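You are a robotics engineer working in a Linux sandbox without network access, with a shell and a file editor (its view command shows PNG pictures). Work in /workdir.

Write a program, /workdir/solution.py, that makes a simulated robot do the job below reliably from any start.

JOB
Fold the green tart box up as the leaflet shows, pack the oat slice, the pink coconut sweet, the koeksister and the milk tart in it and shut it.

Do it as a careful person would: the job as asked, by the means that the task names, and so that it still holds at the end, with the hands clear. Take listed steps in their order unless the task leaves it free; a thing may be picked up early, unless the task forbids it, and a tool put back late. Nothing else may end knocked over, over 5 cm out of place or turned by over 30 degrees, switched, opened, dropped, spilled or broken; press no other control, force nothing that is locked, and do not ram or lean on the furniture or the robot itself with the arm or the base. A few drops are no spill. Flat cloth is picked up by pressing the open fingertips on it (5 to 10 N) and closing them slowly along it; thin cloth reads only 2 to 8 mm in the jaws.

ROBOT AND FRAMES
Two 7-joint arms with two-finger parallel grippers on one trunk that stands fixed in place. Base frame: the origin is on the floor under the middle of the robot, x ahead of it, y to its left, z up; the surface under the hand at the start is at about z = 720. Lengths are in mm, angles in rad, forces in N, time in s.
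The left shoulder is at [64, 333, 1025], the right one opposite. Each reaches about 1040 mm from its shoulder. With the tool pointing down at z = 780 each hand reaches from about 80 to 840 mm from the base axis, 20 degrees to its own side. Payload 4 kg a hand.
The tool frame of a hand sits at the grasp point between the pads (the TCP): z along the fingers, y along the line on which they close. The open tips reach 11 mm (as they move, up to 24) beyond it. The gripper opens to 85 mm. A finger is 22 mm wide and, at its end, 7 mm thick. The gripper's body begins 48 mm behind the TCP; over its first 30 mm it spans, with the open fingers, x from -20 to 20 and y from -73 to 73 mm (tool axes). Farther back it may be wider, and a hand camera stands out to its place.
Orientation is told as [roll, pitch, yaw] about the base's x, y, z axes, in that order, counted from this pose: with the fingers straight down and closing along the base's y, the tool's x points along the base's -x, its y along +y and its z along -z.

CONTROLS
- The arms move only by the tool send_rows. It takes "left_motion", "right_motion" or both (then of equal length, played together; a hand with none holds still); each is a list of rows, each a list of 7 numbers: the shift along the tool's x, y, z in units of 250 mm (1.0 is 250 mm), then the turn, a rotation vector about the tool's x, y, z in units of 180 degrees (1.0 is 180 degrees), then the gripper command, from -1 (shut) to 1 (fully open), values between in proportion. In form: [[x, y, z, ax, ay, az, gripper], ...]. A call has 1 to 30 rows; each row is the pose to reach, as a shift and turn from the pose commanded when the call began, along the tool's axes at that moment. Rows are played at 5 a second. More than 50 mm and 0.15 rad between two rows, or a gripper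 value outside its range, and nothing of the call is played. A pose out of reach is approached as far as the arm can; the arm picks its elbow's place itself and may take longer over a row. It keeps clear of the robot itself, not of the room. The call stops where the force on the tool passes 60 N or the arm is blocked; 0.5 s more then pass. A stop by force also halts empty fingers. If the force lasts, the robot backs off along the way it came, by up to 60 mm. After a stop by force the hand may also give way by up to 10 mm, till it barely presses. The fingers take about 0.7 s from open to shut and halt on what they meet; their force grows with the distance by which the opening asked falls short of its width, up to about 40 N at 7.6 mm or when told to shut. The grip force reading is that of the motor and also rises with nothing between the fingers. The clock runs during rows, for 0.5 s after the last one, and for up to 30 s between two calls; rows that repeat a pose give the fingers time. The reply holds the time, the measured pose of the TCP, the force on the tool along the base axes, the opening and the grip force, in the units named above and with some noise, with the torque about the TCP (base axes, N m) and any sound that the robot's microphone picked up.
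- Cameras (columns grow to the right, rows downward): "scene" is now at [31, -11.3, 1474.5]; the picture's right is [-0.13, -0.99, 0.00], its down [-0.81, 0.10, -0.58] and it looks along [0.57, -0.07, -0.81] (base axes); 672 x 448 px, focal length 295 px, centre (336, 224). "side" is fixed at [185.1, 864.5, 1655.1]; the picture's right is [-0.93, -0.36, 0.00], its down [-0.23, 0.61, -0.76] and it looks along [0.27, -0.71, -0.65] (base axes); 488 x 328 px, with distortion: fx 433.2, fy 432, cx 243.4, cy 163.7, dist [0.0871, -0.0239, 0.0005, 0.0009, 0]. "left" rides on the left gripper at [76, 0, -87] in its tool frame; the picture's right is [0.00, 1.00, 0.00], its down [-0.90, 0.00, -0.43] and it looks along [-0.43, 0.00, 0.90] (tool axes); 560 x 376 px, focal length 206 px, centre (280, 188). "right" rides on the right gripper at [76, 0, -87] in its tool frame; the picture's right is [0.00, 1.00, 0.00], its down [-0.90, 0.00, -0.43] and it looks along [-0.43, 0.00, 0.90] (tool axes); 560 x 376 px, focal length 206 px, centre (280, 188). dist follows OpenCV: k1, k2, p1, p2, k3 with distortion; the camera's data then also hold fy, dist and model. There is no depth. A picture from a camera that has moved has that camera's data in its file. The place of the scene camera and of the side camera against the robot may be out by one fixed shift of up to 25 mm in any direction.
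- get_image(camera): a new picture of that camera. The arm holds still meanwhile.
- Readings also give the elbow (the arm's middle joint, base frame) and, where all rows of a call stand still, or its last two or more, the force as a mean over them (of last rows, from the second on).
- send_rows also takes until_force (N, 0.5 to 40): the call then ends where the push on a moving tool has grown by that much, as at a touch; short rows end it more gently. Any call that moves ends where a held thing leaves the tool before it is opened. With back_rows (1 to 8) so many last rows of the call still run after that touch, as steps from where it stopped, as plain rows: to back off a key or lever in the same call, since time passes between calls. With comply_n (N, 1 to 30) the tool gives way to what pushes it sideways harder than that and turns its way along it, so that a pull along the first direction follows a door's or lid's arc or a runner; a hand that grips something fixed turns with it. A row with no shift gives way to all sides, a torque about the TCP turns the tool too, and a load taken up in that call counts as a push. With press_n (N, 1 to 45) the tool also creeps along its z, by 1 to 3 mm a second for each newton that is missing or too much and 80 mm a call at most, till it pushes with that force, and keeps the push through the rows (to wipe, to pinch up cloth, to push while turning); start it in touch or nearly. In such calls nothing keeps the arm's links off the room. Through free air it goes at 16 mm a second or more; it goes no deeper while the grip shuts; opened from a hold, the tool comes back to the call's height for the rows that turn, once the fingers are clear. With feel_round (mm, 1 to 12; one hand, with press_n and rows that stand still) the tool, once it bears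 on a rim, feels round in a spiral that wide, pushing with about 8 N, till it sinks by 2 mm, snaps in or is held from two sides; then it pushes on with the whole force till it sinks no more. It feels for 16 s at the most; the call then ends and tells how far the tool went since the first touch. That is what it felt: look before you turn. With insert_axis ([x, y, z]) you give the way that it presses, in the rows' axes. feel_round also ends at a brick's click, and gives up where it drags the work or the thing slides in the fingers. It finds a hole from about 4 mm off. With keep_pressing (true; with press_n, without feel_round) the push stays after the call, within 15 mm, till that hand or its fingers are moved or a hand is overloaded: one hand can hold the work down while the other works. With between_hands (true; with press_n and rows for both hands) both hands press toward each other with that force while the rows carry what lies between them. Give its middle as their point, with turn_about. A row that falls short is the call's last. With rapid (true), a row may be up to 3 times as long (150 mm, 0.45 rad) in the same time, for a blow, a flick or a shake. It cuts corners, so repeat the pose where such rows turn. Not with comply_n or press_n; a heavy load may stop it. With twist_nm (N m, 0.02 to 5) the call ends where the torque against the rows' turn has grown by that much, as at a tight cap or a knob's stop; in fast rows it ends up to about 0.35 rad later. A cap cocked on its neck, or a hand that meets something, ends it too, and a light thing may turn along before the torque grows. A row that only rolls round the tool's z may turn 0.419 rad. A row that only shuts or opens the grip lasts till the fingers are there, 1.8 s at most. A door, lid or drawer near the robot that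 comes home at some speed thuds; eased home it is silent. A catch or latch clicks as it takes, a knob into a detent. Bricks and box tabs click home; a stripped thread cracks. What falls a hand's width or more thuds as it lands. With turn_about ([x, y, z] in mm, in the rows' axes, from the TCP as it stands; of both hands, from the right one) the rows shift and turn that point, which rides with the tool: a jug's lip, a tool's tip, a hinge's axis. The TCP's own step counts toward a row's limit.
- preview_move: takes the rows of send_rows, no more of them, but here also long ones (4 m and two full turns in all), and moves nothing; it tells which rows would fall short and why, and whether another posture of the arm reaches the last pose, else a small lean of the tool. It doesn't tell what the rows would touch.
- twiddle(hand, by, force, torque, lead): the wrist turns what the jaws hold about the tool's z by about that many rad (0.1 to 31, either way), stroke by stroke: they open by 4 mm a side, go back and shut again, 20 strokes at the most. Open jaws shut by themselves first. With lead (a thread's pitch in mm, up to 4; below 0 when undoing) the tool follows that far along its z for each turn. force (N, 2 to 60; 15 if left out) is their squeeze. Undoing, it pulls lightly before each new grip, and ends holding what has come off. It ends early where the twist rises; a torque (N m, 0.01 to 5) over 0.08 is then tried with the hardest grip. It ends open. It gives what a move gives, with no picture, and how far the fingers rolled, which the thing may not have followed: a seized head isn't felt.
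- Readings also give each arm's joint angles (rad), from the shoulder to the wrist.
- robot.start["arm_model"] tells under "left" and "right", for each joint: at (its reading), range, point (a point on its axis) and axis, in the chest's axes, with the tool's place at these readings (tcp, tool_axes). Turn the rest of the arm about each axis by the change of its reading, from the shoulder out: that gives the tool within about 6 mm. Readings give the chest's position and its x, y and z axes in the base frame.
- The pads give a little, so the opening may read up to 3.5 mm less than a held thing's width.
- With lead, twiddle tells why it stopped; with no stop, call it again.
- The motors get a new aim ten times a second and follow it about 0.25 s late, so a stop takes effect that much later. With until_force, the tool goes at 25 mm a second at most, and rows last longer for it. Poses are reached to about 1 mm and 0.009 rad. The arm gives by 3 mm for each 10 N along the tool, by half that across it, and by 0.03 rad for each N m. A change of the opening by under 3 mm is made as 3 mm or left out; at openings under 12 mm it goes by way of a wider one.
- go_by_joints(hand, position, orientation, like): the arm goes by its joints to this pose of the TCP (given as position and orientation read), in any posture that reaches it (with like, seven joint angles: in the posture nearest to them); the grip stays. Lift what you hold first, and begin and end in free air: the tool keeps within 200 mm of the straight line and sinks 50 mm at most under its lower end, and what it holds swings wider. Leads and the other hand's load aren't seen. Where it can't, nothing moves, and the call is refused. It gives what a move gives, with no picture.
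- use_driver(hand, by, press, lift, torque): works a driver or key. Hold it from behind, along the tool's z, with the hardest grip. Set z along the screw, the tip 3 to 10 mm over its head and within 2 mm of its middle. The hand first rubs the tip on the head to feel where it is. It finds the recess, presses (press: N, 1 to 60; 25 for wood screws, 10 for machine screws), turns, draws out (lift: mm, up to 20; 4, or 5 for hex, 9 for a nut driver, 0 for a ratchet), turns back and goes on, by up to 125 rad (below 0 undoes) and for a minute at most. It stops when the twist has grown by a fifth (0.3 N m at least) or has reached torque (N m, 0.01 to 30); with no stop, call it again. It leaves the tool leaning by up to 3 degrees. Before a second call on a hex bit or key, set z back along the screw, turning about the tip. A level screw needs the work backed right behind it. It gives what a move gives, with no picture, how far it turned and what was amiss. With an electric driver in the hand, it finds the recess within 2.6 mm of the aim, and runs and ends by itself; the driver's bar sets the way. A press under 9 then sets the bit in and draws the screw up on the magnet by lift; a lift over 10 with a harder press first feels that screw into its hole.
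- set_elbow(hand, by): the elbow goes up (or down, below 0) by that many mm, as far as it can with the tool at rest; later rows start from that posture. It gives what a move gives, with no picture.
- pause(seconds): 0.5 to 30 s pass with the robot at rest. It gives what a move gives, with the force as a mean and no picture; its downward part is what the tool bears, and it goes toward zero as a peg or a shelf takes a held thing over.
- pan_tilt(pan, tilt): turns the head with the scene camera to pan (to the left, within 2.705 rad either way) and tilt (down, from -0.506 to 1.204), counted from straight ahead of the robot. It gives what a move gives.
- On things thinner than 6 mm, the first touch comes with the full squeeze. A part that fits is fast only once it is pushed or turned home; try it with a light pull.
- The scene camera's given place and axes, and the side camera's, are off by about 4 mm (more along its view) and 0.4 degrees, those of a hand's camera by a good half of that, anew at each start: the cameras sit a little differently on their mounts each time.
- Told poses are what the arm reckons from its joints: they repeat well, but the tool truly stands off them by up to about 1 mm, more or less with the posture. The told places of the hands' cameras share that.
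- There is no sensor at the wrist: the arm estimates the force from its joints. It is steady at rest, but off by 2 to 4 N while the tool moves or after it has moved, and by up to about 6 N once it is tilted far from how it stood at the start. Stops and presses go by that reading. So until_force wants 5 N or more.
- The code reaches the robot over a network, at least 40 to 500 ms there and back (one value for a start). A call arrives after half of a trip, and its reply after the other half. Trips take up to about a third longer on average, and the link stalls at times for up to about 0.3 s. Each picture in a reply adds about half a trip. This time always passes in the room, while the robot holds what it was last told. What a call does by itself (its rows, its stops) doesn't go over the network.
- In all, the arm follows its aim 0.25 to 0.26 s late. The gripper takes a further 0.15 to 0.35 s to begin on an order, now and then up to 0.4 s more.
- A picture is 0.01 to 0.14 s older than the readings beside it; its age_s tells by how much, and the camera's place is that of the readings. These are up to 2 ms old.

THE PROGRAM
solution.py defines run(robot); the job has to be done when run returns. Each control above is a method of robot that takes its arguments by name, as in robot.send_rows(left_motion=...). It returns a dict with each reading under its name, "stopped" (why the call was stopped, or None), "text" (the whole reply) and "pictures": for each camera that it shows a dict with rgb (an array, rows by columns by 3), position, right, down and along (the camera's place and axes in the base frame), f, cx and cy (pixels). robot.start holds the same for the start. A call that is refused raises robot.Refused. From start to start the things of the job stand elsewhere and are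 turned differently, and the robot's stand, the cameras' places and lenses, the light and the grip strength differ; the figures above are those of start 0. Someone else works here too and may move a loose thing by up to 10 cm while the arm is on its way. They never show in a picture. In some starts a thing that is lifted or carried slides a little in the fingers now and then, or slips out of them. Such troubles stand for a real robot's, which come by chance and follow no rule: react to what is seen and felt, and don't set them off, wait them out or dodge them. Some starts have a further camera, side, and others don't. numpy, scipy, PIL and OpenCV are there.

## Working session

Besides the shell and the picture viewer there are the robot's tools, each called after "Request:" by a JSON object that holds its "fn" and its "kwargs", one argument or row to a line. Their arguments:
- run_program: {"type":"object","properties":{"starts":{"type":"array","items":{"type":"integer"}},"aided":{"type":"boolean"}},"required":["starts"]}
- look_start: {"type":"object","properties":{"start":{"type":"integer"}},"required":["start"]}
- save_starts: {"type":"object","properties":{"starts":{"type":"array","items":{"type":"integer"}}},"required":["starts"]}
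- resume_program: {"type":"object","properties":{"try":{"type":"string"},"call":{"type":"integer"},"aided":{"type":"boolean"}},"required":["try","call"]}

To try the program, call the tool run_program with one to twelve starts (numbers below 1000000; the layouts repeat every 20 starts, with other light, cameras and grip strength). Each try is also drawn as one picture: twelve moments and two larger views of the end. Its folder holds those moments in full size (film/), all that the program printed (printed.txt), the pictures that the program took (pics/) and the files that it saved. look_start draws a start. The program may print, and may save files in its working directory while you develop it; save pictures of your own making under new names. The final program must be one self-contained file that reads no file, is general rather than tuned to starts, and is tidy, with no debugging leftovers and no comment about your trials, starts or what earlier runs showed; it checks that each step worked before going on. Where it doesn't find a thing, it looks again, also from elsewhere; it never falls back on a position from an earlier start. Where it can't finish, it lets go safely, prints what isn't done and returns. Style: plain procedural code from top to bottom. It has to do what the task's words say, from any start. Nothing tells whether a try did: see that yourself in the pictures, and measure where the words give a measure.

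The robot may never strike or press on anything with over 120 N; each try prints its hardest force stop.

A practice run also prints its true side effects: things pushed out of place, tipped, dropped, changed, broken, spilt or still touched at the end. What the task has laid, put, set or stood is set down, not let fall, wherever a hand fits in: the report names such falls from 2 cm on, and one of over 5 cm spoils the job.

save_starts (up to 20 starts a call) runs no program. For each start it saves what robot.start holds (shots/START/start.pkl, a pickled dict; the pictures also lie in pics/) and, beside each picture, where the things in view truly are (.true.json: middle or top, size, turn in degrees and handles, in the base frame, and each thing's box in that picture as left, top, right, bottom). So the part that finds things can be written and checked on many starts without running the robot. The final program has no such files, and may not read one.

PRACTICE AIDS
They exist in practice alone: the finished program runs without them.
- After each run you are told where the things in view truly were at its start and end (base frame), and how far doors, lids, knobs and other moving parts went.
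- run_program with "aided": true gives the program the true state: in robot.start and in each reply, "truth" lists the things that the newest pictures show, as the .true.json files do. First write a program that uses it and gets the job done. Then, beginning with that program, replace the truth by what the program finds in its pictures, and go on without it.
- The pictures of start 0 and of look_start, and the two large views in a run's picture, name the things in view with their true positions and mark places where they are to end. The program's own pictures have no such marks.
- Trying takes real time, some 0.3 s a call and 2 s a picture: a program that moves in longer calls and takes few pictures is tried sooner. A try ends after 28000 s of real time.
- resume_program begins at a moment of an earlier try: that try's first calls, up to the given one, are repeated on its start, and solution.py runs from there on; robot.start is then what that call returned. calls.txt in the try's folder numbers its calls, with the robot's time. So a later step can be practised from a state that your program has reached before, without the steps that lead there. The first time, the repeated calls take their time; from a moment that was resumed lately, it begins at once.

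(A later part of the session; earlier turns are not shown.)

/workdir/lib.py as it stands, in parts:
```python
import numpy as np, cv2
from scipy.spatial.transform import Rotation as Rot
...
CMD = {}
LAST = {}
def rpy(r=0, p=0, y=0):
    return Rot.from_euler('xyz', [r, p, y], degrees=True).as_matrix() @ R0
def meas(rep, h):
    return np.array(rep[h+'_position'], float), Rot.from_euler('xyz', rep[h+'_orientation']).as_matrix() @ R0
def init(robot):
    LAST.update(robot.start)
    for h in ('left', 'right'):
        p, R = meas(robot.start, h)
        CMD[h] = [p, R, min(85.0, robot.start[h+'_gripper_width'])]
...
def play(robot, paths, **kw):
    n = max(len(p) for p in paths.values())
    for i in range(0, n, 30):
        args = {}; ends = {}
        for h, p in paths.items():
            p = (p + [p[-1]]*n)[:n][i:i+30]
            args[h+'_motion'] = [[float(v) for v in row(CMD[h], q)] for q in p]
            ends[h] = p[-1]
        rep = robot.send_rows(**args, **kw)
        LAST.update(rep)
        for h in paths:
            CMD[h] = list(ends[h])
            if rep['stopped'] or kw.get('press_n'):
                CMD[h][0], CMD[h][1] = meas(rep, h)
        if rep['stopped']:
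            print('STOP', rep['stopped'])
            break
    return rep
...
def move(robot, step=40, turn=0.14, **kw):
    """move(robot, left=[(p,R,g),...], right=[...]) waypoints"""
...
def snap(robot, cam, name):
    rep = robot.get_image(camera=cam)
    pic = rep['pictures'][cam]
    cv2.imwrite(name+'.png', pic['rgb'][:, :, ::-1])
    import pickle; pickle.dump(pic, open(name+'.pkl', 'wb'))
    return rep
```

View /workdir/v/l1.png

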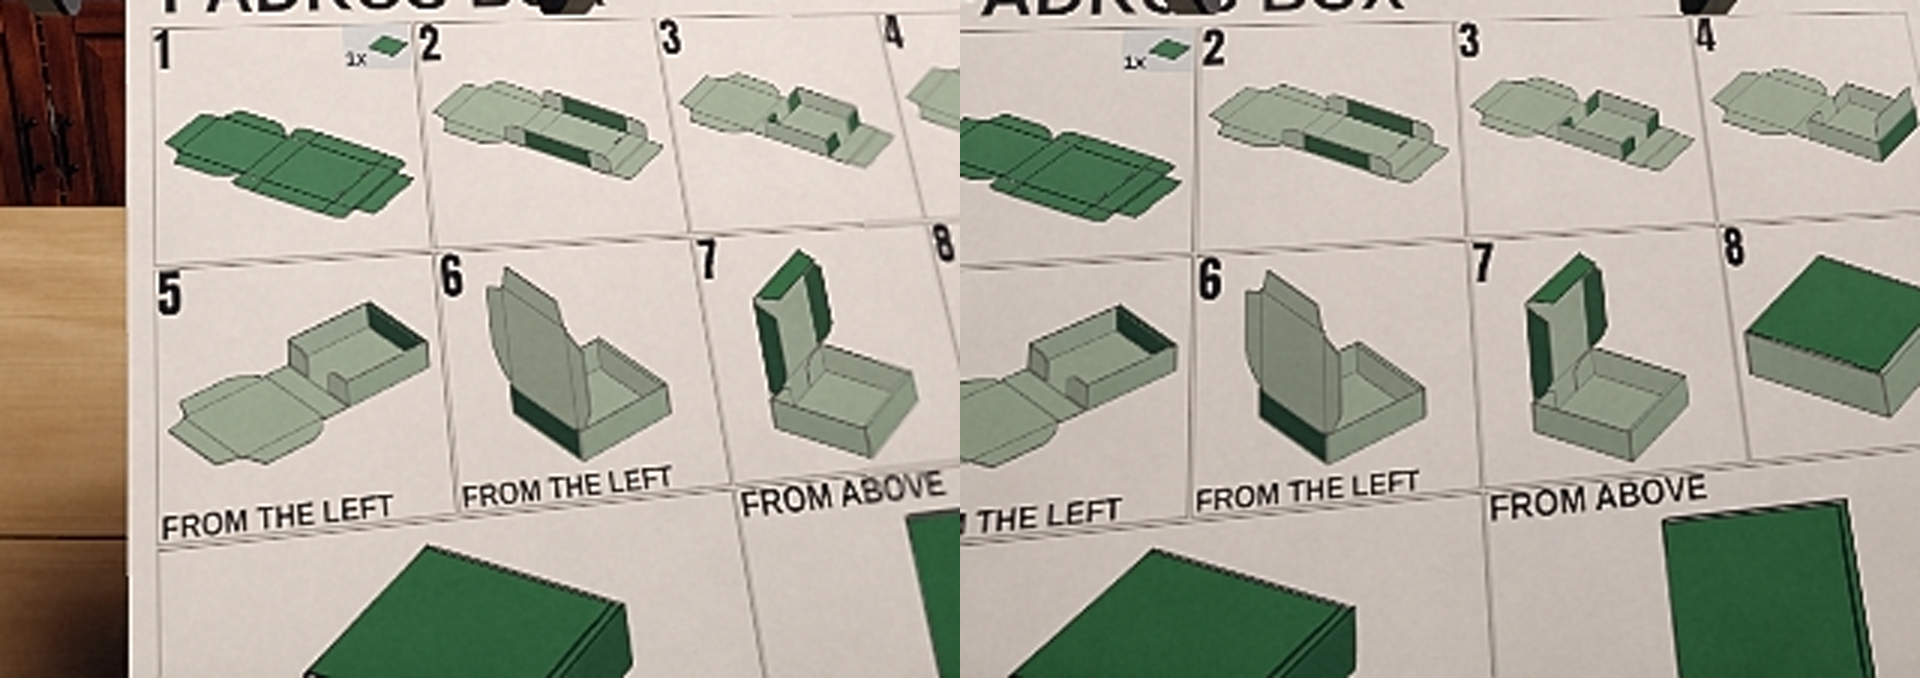

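View /workdir/v/top.png

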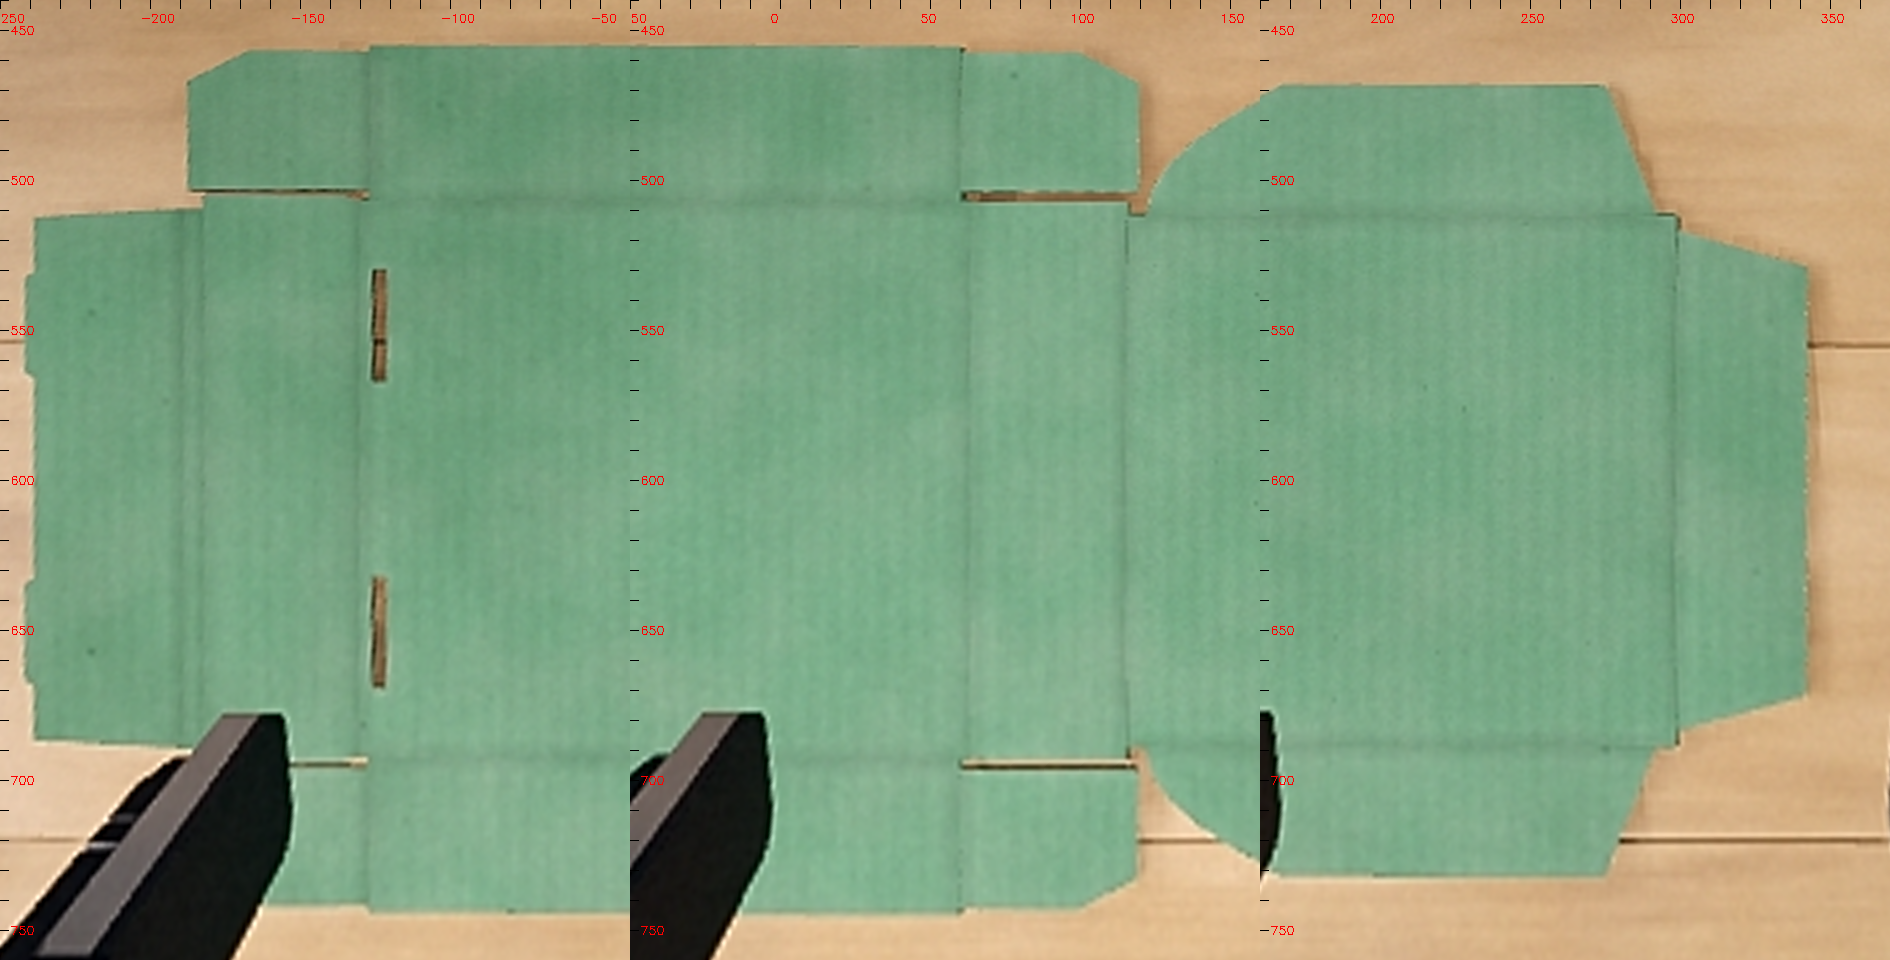

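```bash
cd /workdir; cat >> lib.py <<'E'
def tip_len(g):
    s = np.clip((g/2 - 5.6)/57.5, -1, 1)
    return 24.0 - 57.5*(1 - np.sqrt(1 - s*s))
def T(tip, R, g):
    """waypoint from the place of the middle of the finger ends"""
    return (np.array(tip, float) - R[:, 2]*tip_len(g), R, g)
def tip(h):
    p, R = meas(LAST, h)
    return p + R[:, 2]*tip_len(CMD[h][2])
def st(tag=''):
    s = tag
    for h in ('left', 'right'):
        s += f" | {h[0]} tip {np.round(tip(h),1)} F {LAST[h+'_contact_force']} w {LAST[h+'_gripper_width']} ff {LAST[h+'_finger_force']}"
    extra = [l for l in LAST['text'].split('\n') if not l.startswith(('t:', 'left_', 'right_', 'chest', 'head', 'left joints', 'right joints'))]
    print(f"[{LAST['t']:.0f}]", s, extra if extra else '')
def tr(robot, tag='', cam='scene', name=None):
    rep = snap(robot, cam, name) if name else robot.get_image(camera=cam)
    out = []
    for o in rep.get('truth', []):
        if o['name'] == 'green tart box':
            out.append(f"box {o['centre']} yaw {o['yaw']} tilt {o['tilt']}")
        elif 'now' in o and 'tart box' in o['name']:
            out.append(f"{''.join(w[0] for w in o['name'].split()[3:])}={o['now']:.0f}")
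    print('   TRUTH', tag, ' '.join(out[:1] + sorted(out[1:])))
    return rep
E
cat > body.py <<'E'
def run(robot):
    init(robot)
    robot.pan_tilt(pan=0, tilt=0.95)
    Rr = rpy(25, 0, 0); Rl = rpy(0,0,0)
    move(robot, left=[([420, 30, 950], Rl, 0)], right=[T([640, -200, 900], Rr, 0)])
    move(robot, left=[T([435, 0, 735], Rl, 0)], right=[T([660, -70, 740], Rr, 0)]); st('above')
    move(robot, right=[T([660, -70, 715], Rr, 0)], step=3, until_force=8); st('hold')
    print(LAST['text'])
    z = tip('right')[2]
    move(robot, right=[T([660, -70, z-2], Rr, 0)]*3); st('hold')
    move(robot, left=[T([435, 0, 715], Rl, 0)], step=2, until_force=5); st('table')
    for dz in (2, 1, 0, -1, -2, 0.7):
        move(robot, left=[T([435, 0, 720+dz], Rl, 0)]*3); st(f'table {dz}')
    tr(robot, 'before', 'left', 'a0')
    for x in (443, 445, 446, 447, 448):
        move(robot, left=[T([x, 0, 720.7], Rl, 0)]*3); st(f'push {x}')
    tr(robot, 'pushed')
    def arc(a, r=49): 
        a = np.radians(a)
        return T([508-r*np.cos(a)-11, 0, 720.7+r*np.sin(a)*0.9], Rl, 0)
    move(robot, left=[arc(a) for a in (3, 6, 9, 12, 15)]); st('15'); tr(robot, '15', 'left', 'a1')
    move(robot, left=[arc(a) for a in (20, 25, 30, 35, 40, 45)]); st('45'); tr(robot, '45', 'left', 'a2')
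    move(robot, left=[T([496, 0, 752], Rl, 0)], step=5); st('90'); tr(robot, '90', 'left', 'a3')
    move(robot, left=[T([450, 0, 752], Rl, 0)], step=10); st('rel'); tr(robot, 'rel', 'left', 'a4')
    robot.pause(seconds=10); tr(robot, 'rel 10s')
E
cat lib.py body.py > solution.py
```

```text
(no output)
```

Request:
{"fn": "run_program", "kwargs": {
  "starts": [17],
  "aided": true
}}

```text
start 17: the program ran to its end; ended at 53 s after 29 calls; force stops 0; side effects: tart box is still touched; picture: runs/003_start17/film.png
truly, at the start (base frame, mm): green tart box middle [600.0, -29.0, 721.0], turned 0.0 degrees; oat slice middle [551.0, -356.0, 739.0], turned -100.0 degrees; green tart box inside top [600.0, -27.0, 723.0], turned 0.0 degrees; pink coconut sweet middle [485.0, -350.0, 740.0], turned -88.0 degrees; koeksister middle [615.0, -362.0, 740.0], turned -91.0 degrees; milk tart middle [684.0, -368.0, 740.0], turned -95.0 degrees; green tart box left side middle [483.0, -29.0, 721.0], turned to 0.0 degrees (shut 90.0, open 0.0); green tart box back wall middle [600.0, 93.0, 721.0], turned to -0.0 degrees (shut 90.0, open 0.0); green tart box left back ear middle [483.0, 93.0, 721.0], turned to 0.0 degrees (shut 90.0, open 0.0); cake board middle [587.0, -359.0, 725.0], turned -95.0 degrees; green tart box right side middle [717.0, -29.0, 721.0], turned to 0.0 degrees (shut 90.0, open 0.0); green tart box front wall middle [600.0, -151.0, 721.0], turned to -0.0 degrees (shut 90.0, open 0.0); green tart box right back ear middle [717.0, 93.0, 721.0], turned to 0.0 degrees (shut 90.0, open 0.0); green tart box left front ear middle [483.0, -151.0, 721.0], turned to -0.0 degrees (shut 90.0, open 0.0); green tart box lid middle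 [600.0, 210.0, 721.0], turned to 0.0 degrees (shut 90.0, open 0.0); green tart box left lid wing middle [493.0, 214.0, 721.0], turned to 0.0 degrees (shut 90.0, open 0.0)
truly, at the end (base frame, mm): green tart box middle [601.0, -28.0, 721.0], turned 0.0 degrees; oat slice middle [551.0, -356.0, 739.0], turned -100.0 degrees; green tart box inside top [601.0, -27.0, 723.0], turned 0.0 degrees; pink coconut sweet middle [485.0, -350.0, 740.0], turned -88.0 degrees; koeksister middle [615.0, -362.0, 740.0], turned -91.0 degrees; milk tart middle [684.0, -368.0, 740.0], turned -95.0 degrees; green tart box left side middle [484.0, -29.0, 722.0], turned to 0.0 degrees (shut 90.0, open 0.0); green tart box right side middle [719.0, -28.0, 722.0], turned to 0.0 degrees (shut 90.0, open 0.0); green tart box right front ear middle [719.0, -151.0, 722.0], turned to 0.0 degrees (shut 90.0, open 0.0); green tart box front wall middle [601.0, -151.0, 722.0], turned to 0.0 degrees (shut 90.0, open 0.0); green tart box left back ear middle [484.0, 93.0, 722.0], turned to 0.0 degrees (shut 90.0, open 0.0); green tart box wall top middle [602.0, -180.0, 722.0], turned to -0.0 degrees (shut 90.0, open 0.0); green tart box inner wall middle [602.0, -208.0, 722.0], turned to -0.0 degrees (shut 90.0, open 0.0); green tart box left front ear middle [484.0, -151.0, 722.0], turned to 0.0 degrees (shut 90.0, open 0.0); green tart box right back ear middle [718.0, 93.0, 722.0], turned to 0.0 degrees (shut 90.0, open 0.0); green tart box back wall middle [601.0, 94.0, 721.0], turned to -0.0 degrees (shut 90.0, open 0.0)
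truly, parts that move: green tart box left side turns from 90 (shut) to 0 (open) degrees: 0 at the start, 0 to 0 on the way, 0 at the end; green tart box back wall turns from 90 (shut) to 0 (open) degrees: -0 at the start, -0 to -0 on the way, -0 at the end; green tart box left back ear turns from 90 (shut) to 0 (open) degrees: 0 at the start, 0 to 0 on the way, 0 at the end; green tart box right side turns from 90 (shut) to 0 (open) degrees: 0 at the start, 0 to 0 on the way, 0 at the end; green tart box front wall turns from 90 (shut) to 0 (open) degrees: -0 at the start, -0 to -0 on the way, 0 at the end; green tart box right back ear turns from 90 (shut) to 0 (open) degrees: 0 at the start, 0 to 0 on the way, 0 at the end; green tart box left front ear turns from 90 (shut) to 0 (open) degrees: -0 at the start, -0 to -0 on the way, 0 at the end; green tart box lid turns from 90 (shut) to 0 (open) degrees: 0 at the start, 0 to 0 on the way, 0 at the end
6, 1.2, 3.7] w 0.0 ff 32.5 | r tip [660.2 -70.3 725.1] F [-2.0, -0.9, 0.9] w 0.0 ff 34.1 
[21] table -2 | l tip [4.347e+02 3.000e-01 7.205e+02] F [-1.0, 1.6, 5.7] w 0.0 ff 32.2 | r tip [660.2 -70.3 725.1] F [-2.0, -1.0, 0.9] w 0.0 ff 33.7 
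[22] table 0.7 | l tip [4.347e+02 3.000e-01 7.205e+02] F [-0.1, 0.6, 1.3] w 0.0 ff 32.4 | r tip [660.2 -70.3 725.1] F [-2.1, -1.0, 0.9] w 0.0 ff 34.2 
   TRUTH before box [600.0, -29.0, 721.0] yaw 0.0 tilt 0 bw=-0 fw=0 iw=-0 lbe=0 lfe=0 ls=-0 rbe=0 rfe=0 rs=0 wt=-0
[24] push 443 | l tip [4.427e+02 2.000e-01 7.205e+02] F [0.3, 1.5, -0.3] w 0.0 ff 32.2 | r tip [660.2 -70.3 725.1] F [-2.1, -1.0, 0.9] w 0.0 ff 33.5 
[26] push 445 | l tip [4.445e+02 2.000e-01 7.206e+02] F [-0.6, 0.5, 0.2] w 0.0 ff 32.4 | r tip [660.2 -70.3 725.1] F [-2.3, -0.9, 1.0] w 0.0 ff 33.5 
[27] push 446 | l tip [4.455e+02 3.000e-01 7.206e+02] F [-0.3, 0.3, 0.3] w 0.0 ff 32.2 | r tip [660.2 -70.3 725.1] F [-2.3, -1.0, 0.9] w 0.0 ff 33.7 
[29] push 447 | l tip [4.465e+02 1.000e-01 7.206e+02] F [-0.5, 0.2, 0.0] w 0.0 ff 32.5 | r tip [660.2 -70.3 725.1] F [-2.4, -1.0, 1.0] w 0.0 ff 33.8 
[30] push 448 | l tip [4.478e+02 2.000e-01 7.209e+02] F [-2.1, 0.5, 0.2] w 0.0 ff 31.8 | r tip [660.5 -70.4 725.2] F [-1.7, -1.5, 1.3] w 0.0 ff 33.5 
   TRUTH pushed box [601.0, -29.0, 722.0] yaw 0.0 tilt 0 bw=0 fw=0 iw=-0 lbe=0 lfe=0 ls=-0 rbe=0 rfe=0 rs=0 wt=-0
[33] 15 | l tip [4.495e+02 4.000e-01 7.321e+02] F [0.7, 0.6, 0.2] w 0.0 ff 31.9 | r tip [660.3 -70.3 725.1] F [-1.9, -1.6, 1.3] w 0.0 ff 34.3 
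   TRUTH 15 box [601.0, -28.0, 721.0] yaw 0.0 tilt 0 bw=-0 fw=0 iw=-0 lbe=0 lfe=0 ls=0 rbe=0 rfe=0 rs=0 wt=-0
[35] 45 | l tip [4.626e+02 5.000e-01 7.524e+02] F [1.3, 0.5, -0.8] w 0.0 ff 31.9 | r tip [660.3 -70.3 725.1] F [-2.1, -1.6, 1.4] w 0.0 ff 33.6 
   TRUTH 45 box [601.0, -28.0, 721.0] yaw 0.0 tilt 0 bw=-0 fw=0 iw=-0 lbe=0 lfe=0 ls=0 rbe=0 rfe=0 rs=0 wt=-0
[38] 90 | l tip [4.958e+02 1.000e-01 7.522e+02] F [0.1, 0.5, 0.4] w 0.0 ff 31.8 | r tip [660.3 -70.3 725.1] F [-2.1, -1.5, 1.4] w 0.0 ff 33.5 
   TRUTH 90 box [601.0, -28.0, 721.0] yaw 0.0 tilt 0 bw=-0 fw=0 iw=-0 lbe=0 lfe=0 ls=0 rbe=0 rfe=0 rs=0 wt=-0
[40] rel | l tip [4.507e+02 3.000e-01 7.524e+02] F [0.0, 1.1, 0.2] w 0.0 ff 32.1 | r tip [660.3 -70.3 725.1] F [-2.1, -1.5, 1.3] w 0.0 ff 34.4 
   TRUTH rel box [601.0, -28.0, 721.0] yaw 0.0 tilt 0 bw=-0 fw=0 iw=-0 lbe=0 lfe=0 ls=0 rbe=0 rfe=0 rs=0 wt=-0
   TRUTH rel 10s box [601.0, -28.0, 721.0] yaw 0.0 tilt 0 bw=-0 fw=0 iw=-0 lbe=0 lfe=0 ls=0 rbe=0 rfe=0 rs=0 wt=-0
```

```bash
cd /workdir; grep -v '^left_\|^right_\|^chest\|^head' runs/003_start17/printed.txt | head -14 | cut -c1-260; sed -i 's/^import numpy as np, cv2$/import numpy as np, cv2\nnp.set_printoptions(suppress=True, precision=1)/' lib.py
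cat > mont.py <<'E'
import sys,cv2,numpy as np,glob,os
# usage: mont.py run cols scale name[:crop] ...
run=sorted(glob.glob(f'runs/{sys.argv[1]}*'))[-1] if sys.argv[1]!='last' else sorted(glob.glob('runs/*'))[-1]
cols=int(sys.argv[2]); sc=float(sys.argv[3]); ims=[]
for n in sys.argv[4:]:
    crop=None
    if ':' in n: n,c=n.split(':'); crop=[int(v) for v in c.split(',')]
    for f in sorted(glob.glob(f'{run}/{n}.png')):
        im=cv2.imread(f)
        if crop: im=im[crop[1]:crop[3],crop[0]:crop[2]]
        im=cv2.resize(im,None,fx=sc,fy=sc,interpolation=cv2.INTER_CUBIC if sc>1 else cv2.INTER_AREA)
        cv2.putText(im,os.path.basename(f)[:-4],(4,14),0,0.5,(0,255,255),1); ims.append(im)
H=max(i.shape[0] for i in ims);W=max(i.shape[1] for i in ims)
out=np.zeros((H*((len(ims)+cols-1)//cols),W*cols,3),np.uint8)
for k,im in enumerate(ims): out[k//cols*H:k//cols*H+im.shape[0],k%cols*W:k%cols*W+im.shape[1]]=im
cv2.imwrite('v/m.png',out); print(run,out.shape)
E
ls runs/003_start17/film
```

```text
[6] above | l tip [434.4   0.  734.8] F [1.5, 0.6, 0.0] w 0.0 ff 32.0 | r tip [660.3 -70.2 739.3] F [-0.9, -1.3, -2.1] w 0.0 ff 33.7 
STOP stopped in row 9 (right hand): the force on the tool changed by as much as was asked; the commanded pose now lies on the row's line, as far along as the tool got
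[9] hold | l tip [4.345e+02 2.000e-01 7.352e+02] F [1.7, 0.6, 0.0] w 0.0 ff 31.9 | r tip [659.8 -70.7 725. ] F [-2.6, -1.2, 2.2] w 0.0 ff 33.6 ["stopped in row 9 (right hand): the force on the tool changed by as much as was asked; the commanded pose now lies o
t: 9.1
right joints allow a turn about the tool's z of: [0.349, -6.283]
stopped in row 9 (right hand): the force on the tool changed by as much as was asked; the commanded pose now lies on the row's line, as far along as the tool got
[11] hold | l tip [4.345e+02 2.000e-01 7.352e+02] F [1.7, 0.6, -0.1] w 0.0 ff 31.8 | r tip [660.2 -70.3 724.8] F [-3.3, -2.5, 3.8] w 0.0 ff 34.0 
STOP stopped in row 10 (left hand): the force on the tool changed by as much as was asked; the commanded pose now lies on the row's line, as far along as the tool got
[13] table | l tip [ 4.345e+02 -3.000e-01  7.204e+02] F [0.5, 0.9, 1.4] w 0.0 ff 31.9 | r tip [660.2 -70.3 725.1] F [-2.0, -1.0, 1.1] w 0.0 ff 33.5 ["stopped in row 10 (left hand): the force on the tool changed by as much as was asked; the commanded pose now l
[15] table 2 | l tip [4.348e+02 4.000e-01 7.214e+02] F [0.2, 0.3, 0.9] w 0.0 ff 32.1 | r tip [660.2 -70.3 725.1] F [-2.1, -0.9, 1.0] w 0.0 ff 33.4 
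[16] table 1 | l tip [4.348e+02 4.000e-01 7.214e+02] F [0.2, 0.3, 0.9] w 0.0 ff 32.3 | r tip [660.2 -70.3 725.1] F [-2.2, -1.0, 1.0] w 0.0 ff 33.4 
[18] table 0 | l tip [4.347e+02 3.000e-01 7.205e+02] F [-0.4, 0.9, 1.8] w 0.0 ff 32.4 | r tip [660.2 -70.3 725.1] F [-2.2, -0.9, 0.9] w 0.0 ff 33.9 
[19] table -1 | l tip [4.347e+02 3.000e-01 7.205e+02] F [-0.6, 1.2, 3.7] w 0.0 ff 32.5 | r tip [660.2 -70.3 725.1] F [-2.0, -0.9, 0.9] w 0.0 ff 34.1 
[21] table -2 | l tip [4.347e+02 3.000e-01 7.205e+02] F [-1.0, 1.6, 5.7] w 0.0 ff 32.2 | r tip [660.2 -70.3 725.1] F [-2.0, -1.0, 0.9] w 0.0 ff 33.7 
00_0s.png
01_7s.png
02_13s.png
03_19s.png
04_26s.png
05_31s.png
06_31s.png
07_36s.png
08_41s.png
09_52s.png
10_52s.png
11_53s.png
```

View /workdir/runs/003_start17/film.png

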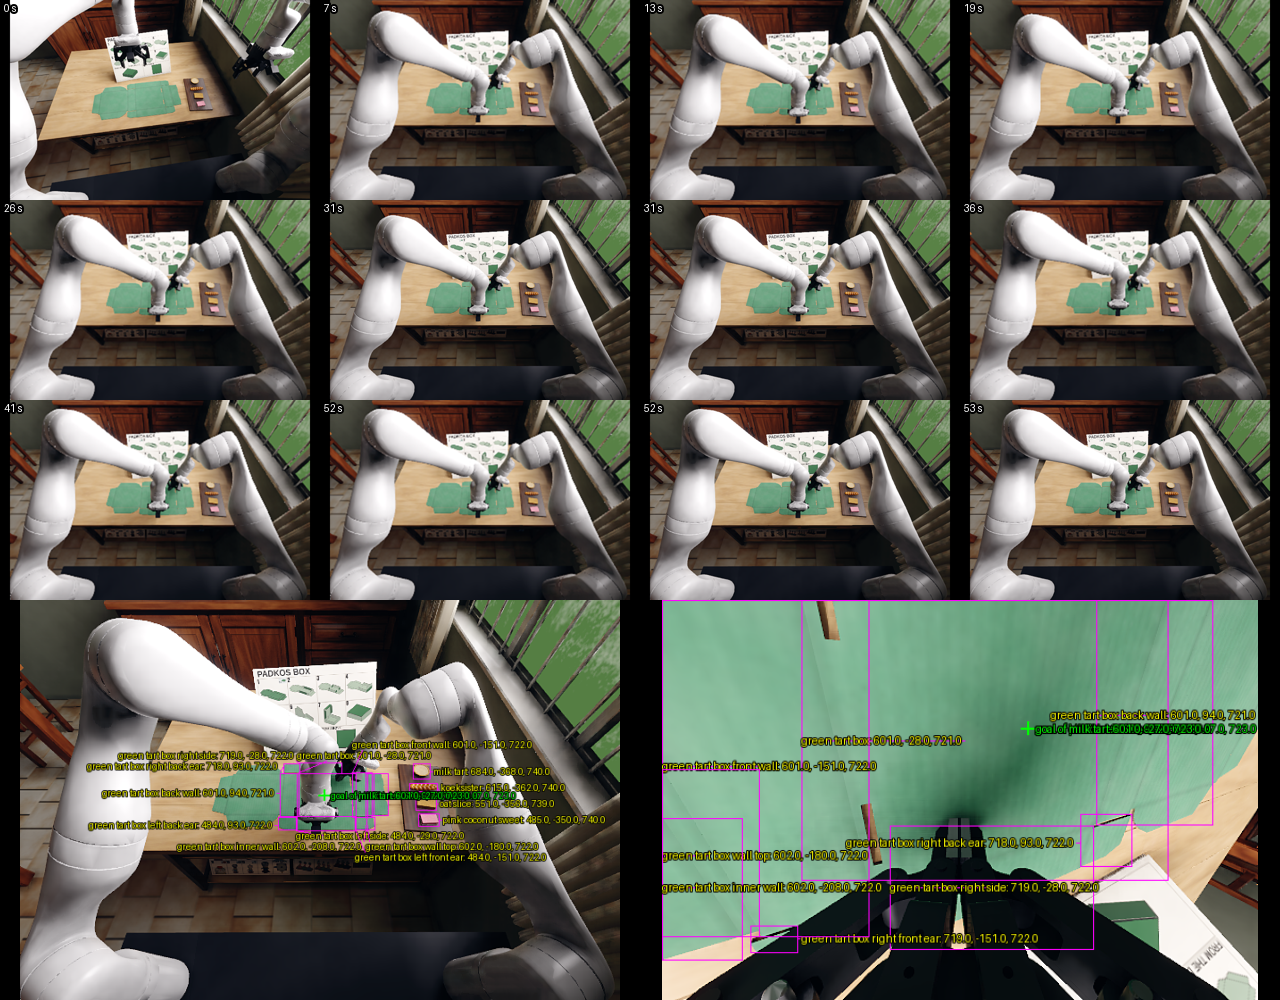

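```bash
cd /workdir; python3 - <<'E'
s=open('lib.py').read()
s=s.replace("""    print(f"[{LAST['t']:.0f}]", s, extra if extra else '')""","""    extra = [e[:90] for e in extra if not e.startswith('stopped in')]
    print(f"[{LAST['t']:.0f}]", s, extra if extra else '')""")
s=s.replace("""f" | {h[0]} tip {np.round(tip(h),1)} F {LAST[h+'_contact_force']} w {LAST[h+'_gripper_width']} ff {LAST[h+'_finger_force']}\"""","""f" | {h[0]} {np.round(tip(h),1)} F{np.array(LAST[h+'_contact_force'])}" + (f" w{LAST[h+'_gripper_width']}" if LAST[h+'_gripper_width'] > 0.5 else '')""")
s=s.replace("print('STOP', rep['stopped'])","if 'as much as was asked' not in rep['stopped']: print('STOP', rep['stopped'])")
open('lib.py','w').write(s)
E
cat > body.py <<'E'
def run(robot):
    init(robot)
    robot.pan_tilt(pan=0, tilt=0.95)
    Rr = rpy(15, 0, 0); Rl = rpy(0,0,0)
    move(robot, left=[([420, 30, 950], Rl, 0)], right=[T([640, -200, 900], Rr, 0)])
    move(robot, left=[T([435, 0, 735], Rl, 0)], right=[T([660, -70, 740], Rr, 0)]); st('above')
    move(robot, right=[T([660, -70, 715], Rr, 0)], left=[T([440, 0, 720], Rl, 0)], step=3); st('hold')
    for x in (445, 447, 449, 450):
        move(robot, left=[T([x, 0, 720.], Rl, 0)]*2); st(f'push {x}')
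    tr(robot, 'pushed')
    def arc(a, r=47): 
        a = np.radians(a)
        return T([508-r*np.cos(a)-11, 0, 720.+r*np.sin(a)], Rl, 0)
    move(robot, left=[arc(a) for a in (2,4,6)]); st('6'); tr(robot, '6', 'left', 'a0')
    move(robot, left=[arc(a) for a in (9, 12, 15)]); st('15'); tr(robot, '15', 'left', 'a1')
    move(robot, left=[arc(a) for a in (20, 25, 30, 35, 40, 45)]); st('45'); tr(robot, '45', 'left', 'a2')
    move(robot, left=[T([496, 0, 752], Rl, 0)], step=5); st('90'); tr(robot, '90', 'left', 'a3')
    move(robot, left=[T([450, 0, 752], Rl, 0)], step=10); st('rel'); tr(robot, 'rel', 'left', 'a4')
    robot.pause(seconds=10); tr(robot, 'rel 10s')
E
cat lib.py body.py > solution.py
```

```text
(no output)
```

Request:
{"fn": "run_program", "kwargs": {
  "starts": [17],
  "aided": true
}}

```text
start 17: the program ran to its end; ended at 38 s after 21 calls; force stops 0; side effects: tart box is still touched; picture: runs/004_start17/film.png
truly, at the start (base frame, mm): green tart box middle [600.0, -29.0, 721.0], turned 0.0 degrees; oat slice middle [551.0, -356.0, 739.0], turned -100.0 degrees; green tart box inside top [600.0, -27.0, 723.0], turned 0.0 degrees; pink coconut sweet middle [485.0, -350.0, 740.0], turned -88.0 degrees; koeksister middle [615.0, -362.0, 740.0], turned -91.0 degrees; milk tart middle [684.0, -368.0, 740.0], turned -95.0 degrees; green tart box left side middle [483.0, -29.0, 721.0], turned to 0.0 degrees (shut 90.0, open 0.0); green tart box back wall middle [600.0, 93.0, 721.0], turned to -0.0 degrees (shut 90.0, open 0.0); green tart box left back ear middle [483.0, 93.0, 721.0], turned to 0.0 degrees (shut 90.0, open 0.0); cake board middle [587.0, -359.0, 725.0], turned -95.0 degrees; green tart box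 right side middle [717.0, -29.0, 721.0], turned to 0.0 degrees (shut 90.0, open 0.0); green tart box front wall middle [600.0, -151.0, 721.0], turned to -0.0 degrees (shut 90.0, open 0.0); green tart box right back ear middle [717.0, 93.0, 721.0], turned to 0.0 degrees (shut 90.0, open 0.0); green tart box left front ear middle [483.0, -151.0, 721.0], turned to -0.0 degrees (shut 90.0, open 0.0); green tart box lid middle [600.0, 210.0, 721.0], turned to 0.0 degrees (shut 90.0, open 0.0); green tart box left lid wing middle [493.0, 214.0, 721.0], turned to 0.0 degrees (shut 90.0, open 0.0)
truly, at the end (base frame, mm): green tart box middle [602.0, -28.0, 721.0], turned 0.0 degrees; oat slice middle [551.0, -356.0, 739.0], turned -100.0 degrees; green tart box inside top [602.0, -26.0, 723.0], turned 0.0 degrees; pink coconut sweet middle [485.0, -350.0, 740.0], turned -88.0 degrees; koeksister middle [615.0, -362.0, 740.0], turned -91.0 degrees; milk tart middle [684.0, -368.0, 740.0], turned -95.0 degrees; green tart box left side middle [485.0, -28.0, 722.0], turned to 1.2 degrees (shut 90.0, open 0.0); green tart box right side middle [719.0, -29.0, 722.0], turned to 0.0 degrees (shut 90.0, open 0.0); green tart box right front ear middle [719.0, -151.0, 722.0], turned to 0.0 degrees (shut 90.0, open 0.0); green tart box front wall middle [602.0, -150.0, 722.0], turned to 0.0 degrees (shut 90.0, open 0.0); green tart box left back ear middle [486.0, 94.0, 722.0], turned to 0.0 degrees (shut 90.0, open 0.0); green tart box wall top middle [602.0, -179.0, 722.0], turned to -0.0 degrees (shut 90.0, open 0.0); green tart box inner wall middle [602.0, -208.0, 722.0], turned to -0.0 degrees (shut 90.0, open 0.0); green tart box left front ear middle [485.0, -150.0,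 722.0], turned to 0.0 degrees (shut 90.0, open 0.0); green tart box right back ear middle [720.0, 93.0, 722.0], turned to 0.0 degrees (shut 90.0, open 0.0); green tart box back wall middle [603.0, 94.0, 721.0], turned to 0.0 degrees (shut 90.0, open 0.0)
truly, parts that move: green tart box left side turns from 90 (shut) to 0 (open) degrees: 0 at the start, 0 to 1.7 on the way, 1.2 at the end; green tart box back wall turns from 90 (shut) to 0 (open) degrees: -0 at the start, -0 to -0 on the way, 0 at the end; green tart box left back ear turns from 90 (shut) to 0 (open) degrees: 0 at the start, 0 to 0 on the way, 0 at the end; green tart box right side turns from 90 (shut) to 0 (open) degrees: 0 at the start, 0 to 0 on the way, 0 at the end; green tart box front wall turns from 90 (shut) to 0 (open) degrees: -0 at the start, -0 to -0 on the way, 0 at the end; green tart box right back ear turns from 90 (shut) to 0 (open) degrees: 0 at the start, 0 to 0 on the way, 0 at the end; green tart box left front ear turns from 90 (shut) to 0 (open) degrees: -0 at the start, -0 to -0 on the way, 0 at the end; green tart box lid turns from 90 (shut) to 0 (open) degrees: 0 at the start, 0 to 0 on the way, 0 at the end
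[6] above | l [434.7   0.3 734.7] F[ 1.4  1.6 -0.2] | r [659.9 -70.1 739. ] F[-1.9 -1.5 -1.2] 
[9] hold | l [440.    0.1 720.4] F[-0.1  1.4  0.8] | r [660.9 -70.2 723.4] F[-5.7 -2.1 11.5] 
[10] push 445 | l [444.5   0.9 720.5] F[-0.8  0.6  0.9] | r [660.9 -70.2 723.4] F[-5.6 -2.1 11.8] 
[12] push 447 | l [447.    0.1 720.6] F[-0.7  0.1 -0.6] | r [661.  -70.1 723.4] F[-5.9 -2.1 11.5] 
[13] push 449 | l [447.4  -0.1 720.4] F[-3.2  0.7  2.1] | r [661.3 -70.1 723.4] F[-5.2 -2.  12.2] 
[14] push 450 | l [447.9  -0.1 720.4] F[-3.5  0.4  0.8] | r [661.6 -70.2 723.4] F[-4.7 -2.2 11.7] 
   TRUTH pushed box [601.0, -28.0, 721.0] yaw 0.0 tilt 0 bw=0 fw=0 iw=-0 lbe=0 lfe=0 ls=-0 rbe=0 rfe=0 rs=0 wt=-0
[16] 6 | l [448.8   0.1 724.5] F[-2.2 -0.7  0. ] | r [662.2 -70.1 723.4] F[-3.9 -1.9 11.5] 
   TRUTH 6 box [602.0, -28.0, 721.0] yaw 0.0 tilt 0 bw=0 fw=0 iw=-0 lbe=0 lfe=0 ls=2 rbe=0 rfe=0 rs=0 wt=-0
[18] 15 | l [452.1   0.1 732.3] F[ 1.   0.  -0.7] | r [662.3 -70.  723.3] F[-3.9 -1.9 11.5] 
   TRUTH 15 box [602.0, -28.0, 721.0] yaw 0.0 tilt 0 bw=-0 fw=0 iw=-0 lbe=0 lfe=0 ls=1 rbe=0 rfe=0 rs=0 wt=-0
[21] 45 | l [463.8  -0.1 754. ] F[0.3 0.1 0.1] | r [662.3 -70.  723.3] F[-3.8 -2.  11.5] 
   TRUTH 45 box [602.0, -28.0, 721.0] yaw 0.0 tilt 0 bw=0 fw=0 iw=-0 lbe=0 lfe=0 ls=1 rbe=0 rfe=0 rs=0 wt=-0
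[24] 90 | l [495.8   0.7 752.3] F[ 0.4  1.1 -0.2] | r [662.3 -69.9 723.3] F[-3.9 -1.9 11.6] 
   TRUTH 90 box [602.0, -28.0, 721.0] yaw 0.0 tilt 0 bw=0 fw=0 iw=-0 lbe=0 lfe=0 ls=1 rbe=0 rfe=0 rs=0 wt=-0
[26] rel | l [450.1   0.1 752.2] F[1.3 0.6 0.2] | r [662.3 -69.9 723.3] F[-3.7 -1.8 11.3] 
   TRUTH rel box [602.0, -28.0, 721.0] yaw 0.0 tilt 0 bw=0 fw=0 iw=-0 lbe=0 lfe=0 ls=1 rbe=0 rfe=0 rs=0 wt=-0
   TRUTH rel 10s box [602.0, -28.0, 721.0] yaw 0.0 tilt 0 bw=0 fw=0 iw=-0 lbe=0 lfe=0 ls=1 rbe=0 rfe=0 rs=0 wt=-0
```

```bash
cd /workdir; cat > body.py <<'E'
def run(robot):
    init(robot)
    robot.pan_tilt(pan=0, tilt=0.95)
    Rr = rpy(15, 0, 0); Rl = rpy(0,0,0)
    move(robot, left=[([420, 30, 950], Rl, 0)], right=[T([640, -200, 900], Rr, 0)])
    move(robot, left=[T([435, 0, 735], Rl, 0)], right=[T([660, -70, 740], Rr, 0)]); st('above')
    move(robot, right=[T([660, -70, 724], Rr, 0), T([657, -70, 705], Rr, 0)], left=[T([440, 0, 720], Rl, 0)], step=3); st('hold')
    for x in (447, 450, 452, 454):
        move(robot, left=[T([x, 0, 720.], Rl, 0)]*2); st(f'push {x}')
    tr(robot, 'pushed')
    def arc(a, r=43): 
        a = np.radians(a)
        return T([508-r*np.cos(a)-11, 0, 720.+50*np.sin(a)], Rl, 0)
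    for a in (2, 4, 6):
        move(robot, left=[arc(a)]); st(str(a))
    tr(robot, '6', 'left', 'a0')
    move(robot, left=[arc(a) for a in (9, 12, 15)]); st('15'); tr(robot, '15', 'left', 'a1')
    move(robot, left=[arc(a) for a in (20, 25, 30)]); st('30'); tr(robot, '30', 'left', 'a2')
    move(robot, left=[T([496, 0, 745], Rl, 0)], step=5); st('90'); tr(robot, '90', 'left', 'a3')
    move(robot, left=[T([450, 0, 745], Rl, 0)], step=10); st('rel'); tr(robot, 'rel', 'left', 'a4')
    robot.pause(seconds=10); tr(robot, 'rel 10s')
E
cat lib.py body.py > solution.py
```

```text
(no output)
```

Request:
{"fn": "run_program", "kwargs": {
  "starts": [17],
  "aided": true
}}

```text
start 17: the program ran to its end; ended at 40 s after 23 calls; force stops 0; side effects: tart box is still touched; picture: runs/005_start17/film.png
truly, at the start (base frame, mm): green tart box middle [600.0, -29.0, 721.0], turned 0.0 degrees; oat slice middle [551.0, -356.0, 739.0], turned -100.0 degrees; green tart box inside top [600.0, -27.0, 723.0], turned 0.0 degrees; pink coconut sweet middle [485.0, -350.0, 740.0], turned -88.0 degrees; koeksister middle [615.0, -362.0, 740.0], turned -91.0 degrees; milk tart middle [684.0, -368.0, 740.0], turned -95.0 degrees; green tart box left side middle [483.0, -29.0, 721.0], turned to 0.0 degrees (shut 90.0, open 0.0); green tart box back wall middle [600.0, 93.0, 721.0], turned to -0.0 degrees (shut 90.0, open 0.0); green tart box left back ear middle [483.0, 93.0, 721.0], turned to 0.0 degrees (shut 90.0, open 0.0); cake board middle [587.0, -359.0, 725.0], turned -95.0 degrees; green tart box right side middle [717.0, -29.0, 721.0], turned to 0.0 degrees (shut 90.0, open 0.0); green tart box front wall middle [600.0, -151.0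, 721.0], turned to -0.0 degrees (shut 90.0, open 0.0); green tart box right back ear middle [717.0, 93.0, 721.0], turned to 0.0 degrees (shut 90.0, open 0.0); green tart box left front ear middle [483.0, -151.0, 721.0], turned to -0.0 degrees (shut 90.0, open 0.0); green tart box lid middle [600.0, 210.0, 721.0], turned to 0.0 degrees (shut 90.0, open 0.0); green tart box left lid wing middle [493.0, 214.0, 721.0], turned to 0.0 degrees (shut 90.0, open 0.0)
truly, at the end (base frame, mm): green tart box middle [603.0, -28.0, 721.0], turned 0.0 degrees; oat slice middle [551.0, -356.0, 739.0], turned -100.0 degrees; green tart box inside top [603.0, -26.0, 723.0], turned 0.0 degrees; pink coconut sweet middle [485.0, -350.0, 740.0], turned -88.0 degrees; koeksister middle [615.0, -362.0, 740.0], turned -91.0 degrees; milk tart middle [684.0, -368.0, 740.0], turned -95.0 degrees; green tart box left side middle [486.0, -28.0, 722.0], turned to 0.9 degrees (shut 90.0, open 0.0); green tart box right side middle [720.0, -29.0, 722.0], turned to 0.0 degrees (shut 90.0, open 0.0); green tart box right front ear middle [719.0, -151.0, 722.0], turned to 0.0 degrees (shut 90.0, open 0.0); green tart box front wall middle [602.0, -150.0, 722.0], turned to 0.0 degrees (shut 90.0, open 0.0); green tart box left back ear middle [486.0, 94.0, 722.0], turned to 0.0 degrees (shut 90.0, open 0.0); green tart box wall top middle [602.0, -179.0, 722.0], turned to -0.0 degrees (shut 90.0, open 0.0); green tart box inner wall middle [602.0, -208.0, 722.0], turned to -0.0 degrees (shut 90.0, open 0.0); green tart box left front ear middle [485.0, -150.0, 722.0], turned to 0.0 degrees (shut 90.0, open 0.0); green tart box right back ear middle [720.0, 93.0, 722.0], turned to 0.0 degrees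 (shut 90.0, open 0.0); green tart box back wall middle [603.0, 94.0, 721.0], turned to 0.0 degrees (shut 90.0, open 0.0)
truly, parts that move: green tart box left side turns from 90 (shut) to 0 (open) degrees: 0 at the start, 0 to 2.6 on the way, 0.9 at the end; green tart box back wall turns from 90 (shut) to 0 (open) degrees: -0 at the start, -0 to -0 on the way, 0 at the end; green tart box left back ear turns from 90 (shut) to 0 (open) degrees: 0 at the start, 0 to 0 on the way, 0 at the end; green tart box right side turns from 90 (shut) to 0 (open) degrees: 0 at the start, 0 to 0 on the way, 0 at the end; green tart box front wall turns from 90 (shut) to 0 (open) degrees: -0 at the start, -0 to -0 on the way, 0 at the end; green tart box right back ear turns from 90 (shut) to 0 (open) degrees: 0 at the start, 0 to 0 on the way, 0 at the end; green tart box left front ear turns from 90 (shut) to 0 (open) degrees: -0 at the start, -0 to -0 on the way, 0 at the end; green tart box lid turns from 90 (shut) to 0 (open) degrees: 0 at the start, 0 to 0 on the way, 0 at the end
[6] above | l [434.8   0.4 734.3] F[1.7 1.3 0. ] | r [659.8 -69.4 739.1] F[-0.7 -1.3 -1.6] 
[10] hold | l [439.6   0.8 720.9] F[0.7 0.  0.7] | r [660.  -70.2 723.1] F[-7.8 -4.3 26. ] 
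[11] push 447 | l [446.4   0.4 720.6] F[-0.7  0.6  1.5] | r [660.1 -70.2 723.1] F[-7.6 -4.3 26.2] 
[12] push 450 | l [446.7   0.3 720.7] F[-3.7  0.8  1.5] | r [660.1 -70.2 723.1] F[-7.6 -4.3 26. ] 
[14] push 452 | l [447.6   0.4 720.5] F[-6.4  1.6  2.4] | r [660.5 -70.1 723.1] F[-6.6 -4.1 25.7] 
[15] push 454 | l [448.4   0.6 720.6] F[-7.1  1.1  2.6] | r [661.4 -69.9 723.2] F[-4.8 -5.  24.5] 
   TRUTH pushed box [602.0, -28.0, 721.0] yaw 0.0 tilt 0 bw=0 fw=0 iw=-0 lbe=0 lfe=0 ls=-0 rbe=0 rfe=0 rs=0 wt=-0
[16] 2 | l [449.    0.8 720.6] F[-7.2  1.1  1.9] | r [661.9 -69.9 723.2] F[-4.2 -5.1 23.6] 
[18] 4 | l [449.    0.9 721.6] F[-5.5  1.3 -0.2] | r [661.9 -69.9 723.2] F[-4.1 -5.1 23.5] 
[19] 6 | l [449.3   0.9 722.8] F[-5.1  1.7 -0.6] | r [662.  -70.1 723. ] F[-4.  -5.  23.4] 
   TRUTH 6 box [602.0, -28.0, 721.0] yaw 0.0 tilt 0 bw=0 fw=0 iw=-0 lbe=0 lfe=0 ls=3 rbe=0 rfe=0 rs=0 wt=-0
[21] 15 | l [455.4   0.3 733. ] F[0.3 0.9 0.1] | r [662.1 -70.  723. ] F[-3.9 -4.9 23.4] 
   TRUTH 15 box [603.0, -28.0, 721.0] yaw 0.0 tilt 0 bw=0 fw=0 iw=-0 lbe=0 lfe=0 ls=1 rbe=0 rfe=0 rs=0 wt=-0
[23] 30 | l [459.7  -0.1 745.4] F[-0.4  0.   0.9] | r [662.1 -70.  723. ] F[-4.  -4.9 23.5] 
   TRUTH 30 box [603.0, -28.0, 721.0] yaw 0.0 tilt 0 bw=0 fw=0 iw=-0 lbe=0 lfe=0 ls=1 rbe=0 rfe=0 rs=0 wt=-0
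[26] 90 | l [495.3   0.5 744.8] F[0.4 0.6 0.1] | r [662.1 -70.  723. ] F[-3.9 -4.9 23.5] 
   TRUTH 90 box [603.0, -28.0, 721.0] yaw 0.0 tilt 0 bw=0 fw=0 iw=-0 lbe=0 lfe=0 ls=1 rbe=0 rfe=0 rs=0 wt=-0
[28] rel | l [449.2   0.7 745.2] F[1.3 0.9 0.4] | r [662.2 -70.  723. ] F[-3.7 -4.9 23.3] 
   TRUTH rel box [603.0, -28.0, 721.0] yaw 0.0 tilt 0 bw=0 fw=0 iw=-0 lbe=0 lfe=0 ls=1 rbe=0 rfe=0 rs=0 wt=-0
   TRUTH rel 10s box [603.0, -28.0, 721.0] yaw 0.0 tilt 0 bw=0 fw=0 iw=-0 lbe=0 lfe=0 ls=1 rbe=0 rfe=0 rs=0 wt=-0
```

```bash
cd /workdir; python3 - <<'E'
s=open('lib.py').read()
s+='''
def ang(keys=None):
    out = []
    for o in LAST.get('truth', []):
        if o['name'] == 'green tart box':
            out.insert(0, f"box {o['centre'][0]:.0f},{o['centre'][1]:.0f},{o['centre'][2]:.0f} y{o['yaw']:.0f} t{o['tilt']}")
        elif 'now' in o and 'tart box' in o['name']:
            k = ''.join(w[0] for w in o['name'].split()[3:])
            if (keys is None and abs(o['now']) > 0.5) or (keys and k in keys): out.append(f"{k}={o['now']:.1f}")
    return ' '.join(out)
'''
s=s.replace("""s, extra if extra else '')""","""s, ang(), extra if extra else '')""")
open('lib.py','w').write(s)
E
cat > body.py <<'E'
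def run(robot):
    init(robot)
    robot.pan_tilt(pan=0, tilt=0.95)
    Rr = rpy(15, 0, 0); Rl = rpy(0,0,0)
    move(robot, left=[([420, 30, 950], Rl, 0)], right=[T([640, -200, 900], Rr, 0)])
    move(robot, left=[T([435, 0, 735], Rl, 0)], right=[T([660, -70, 740], Rr, 0)]); st('above')
    robot.get_image(camera='left')
    move(robot, right=[T([660, -70, 724], Rr, 0), T([654, -70, 700], Rr, 0)], left=[T([440, 0, 720], Rl, 0)], step=3); st('hold')
    move(robot, left=[T([456, 0, 719.5], Rl, 0)], right=[T([648, -70, 700], Rr, 0)], step=2); st(f'push')
    def arc(a, r=41): 
        a = np.radians(a)
        return T([508-51*np.cos(a)-11+51-r, 0, 720.+50*np.sin(a)], Rl, 0)
    for a in (2, 4, 6, 8, 10, 12, 14, 17, 20, 25, 30):
        move(robot, left=[arc(a)]); st(str(a))
    move(robot, left=[T([496, 0, 745], Rl, 0)], step=5); st('90')
    move(robot, left=[T([450, 0, 745], Rl, 0)], step=10); st('rel')
E
cat lib.py body.py > solution.py
```

```text
(no output)
```

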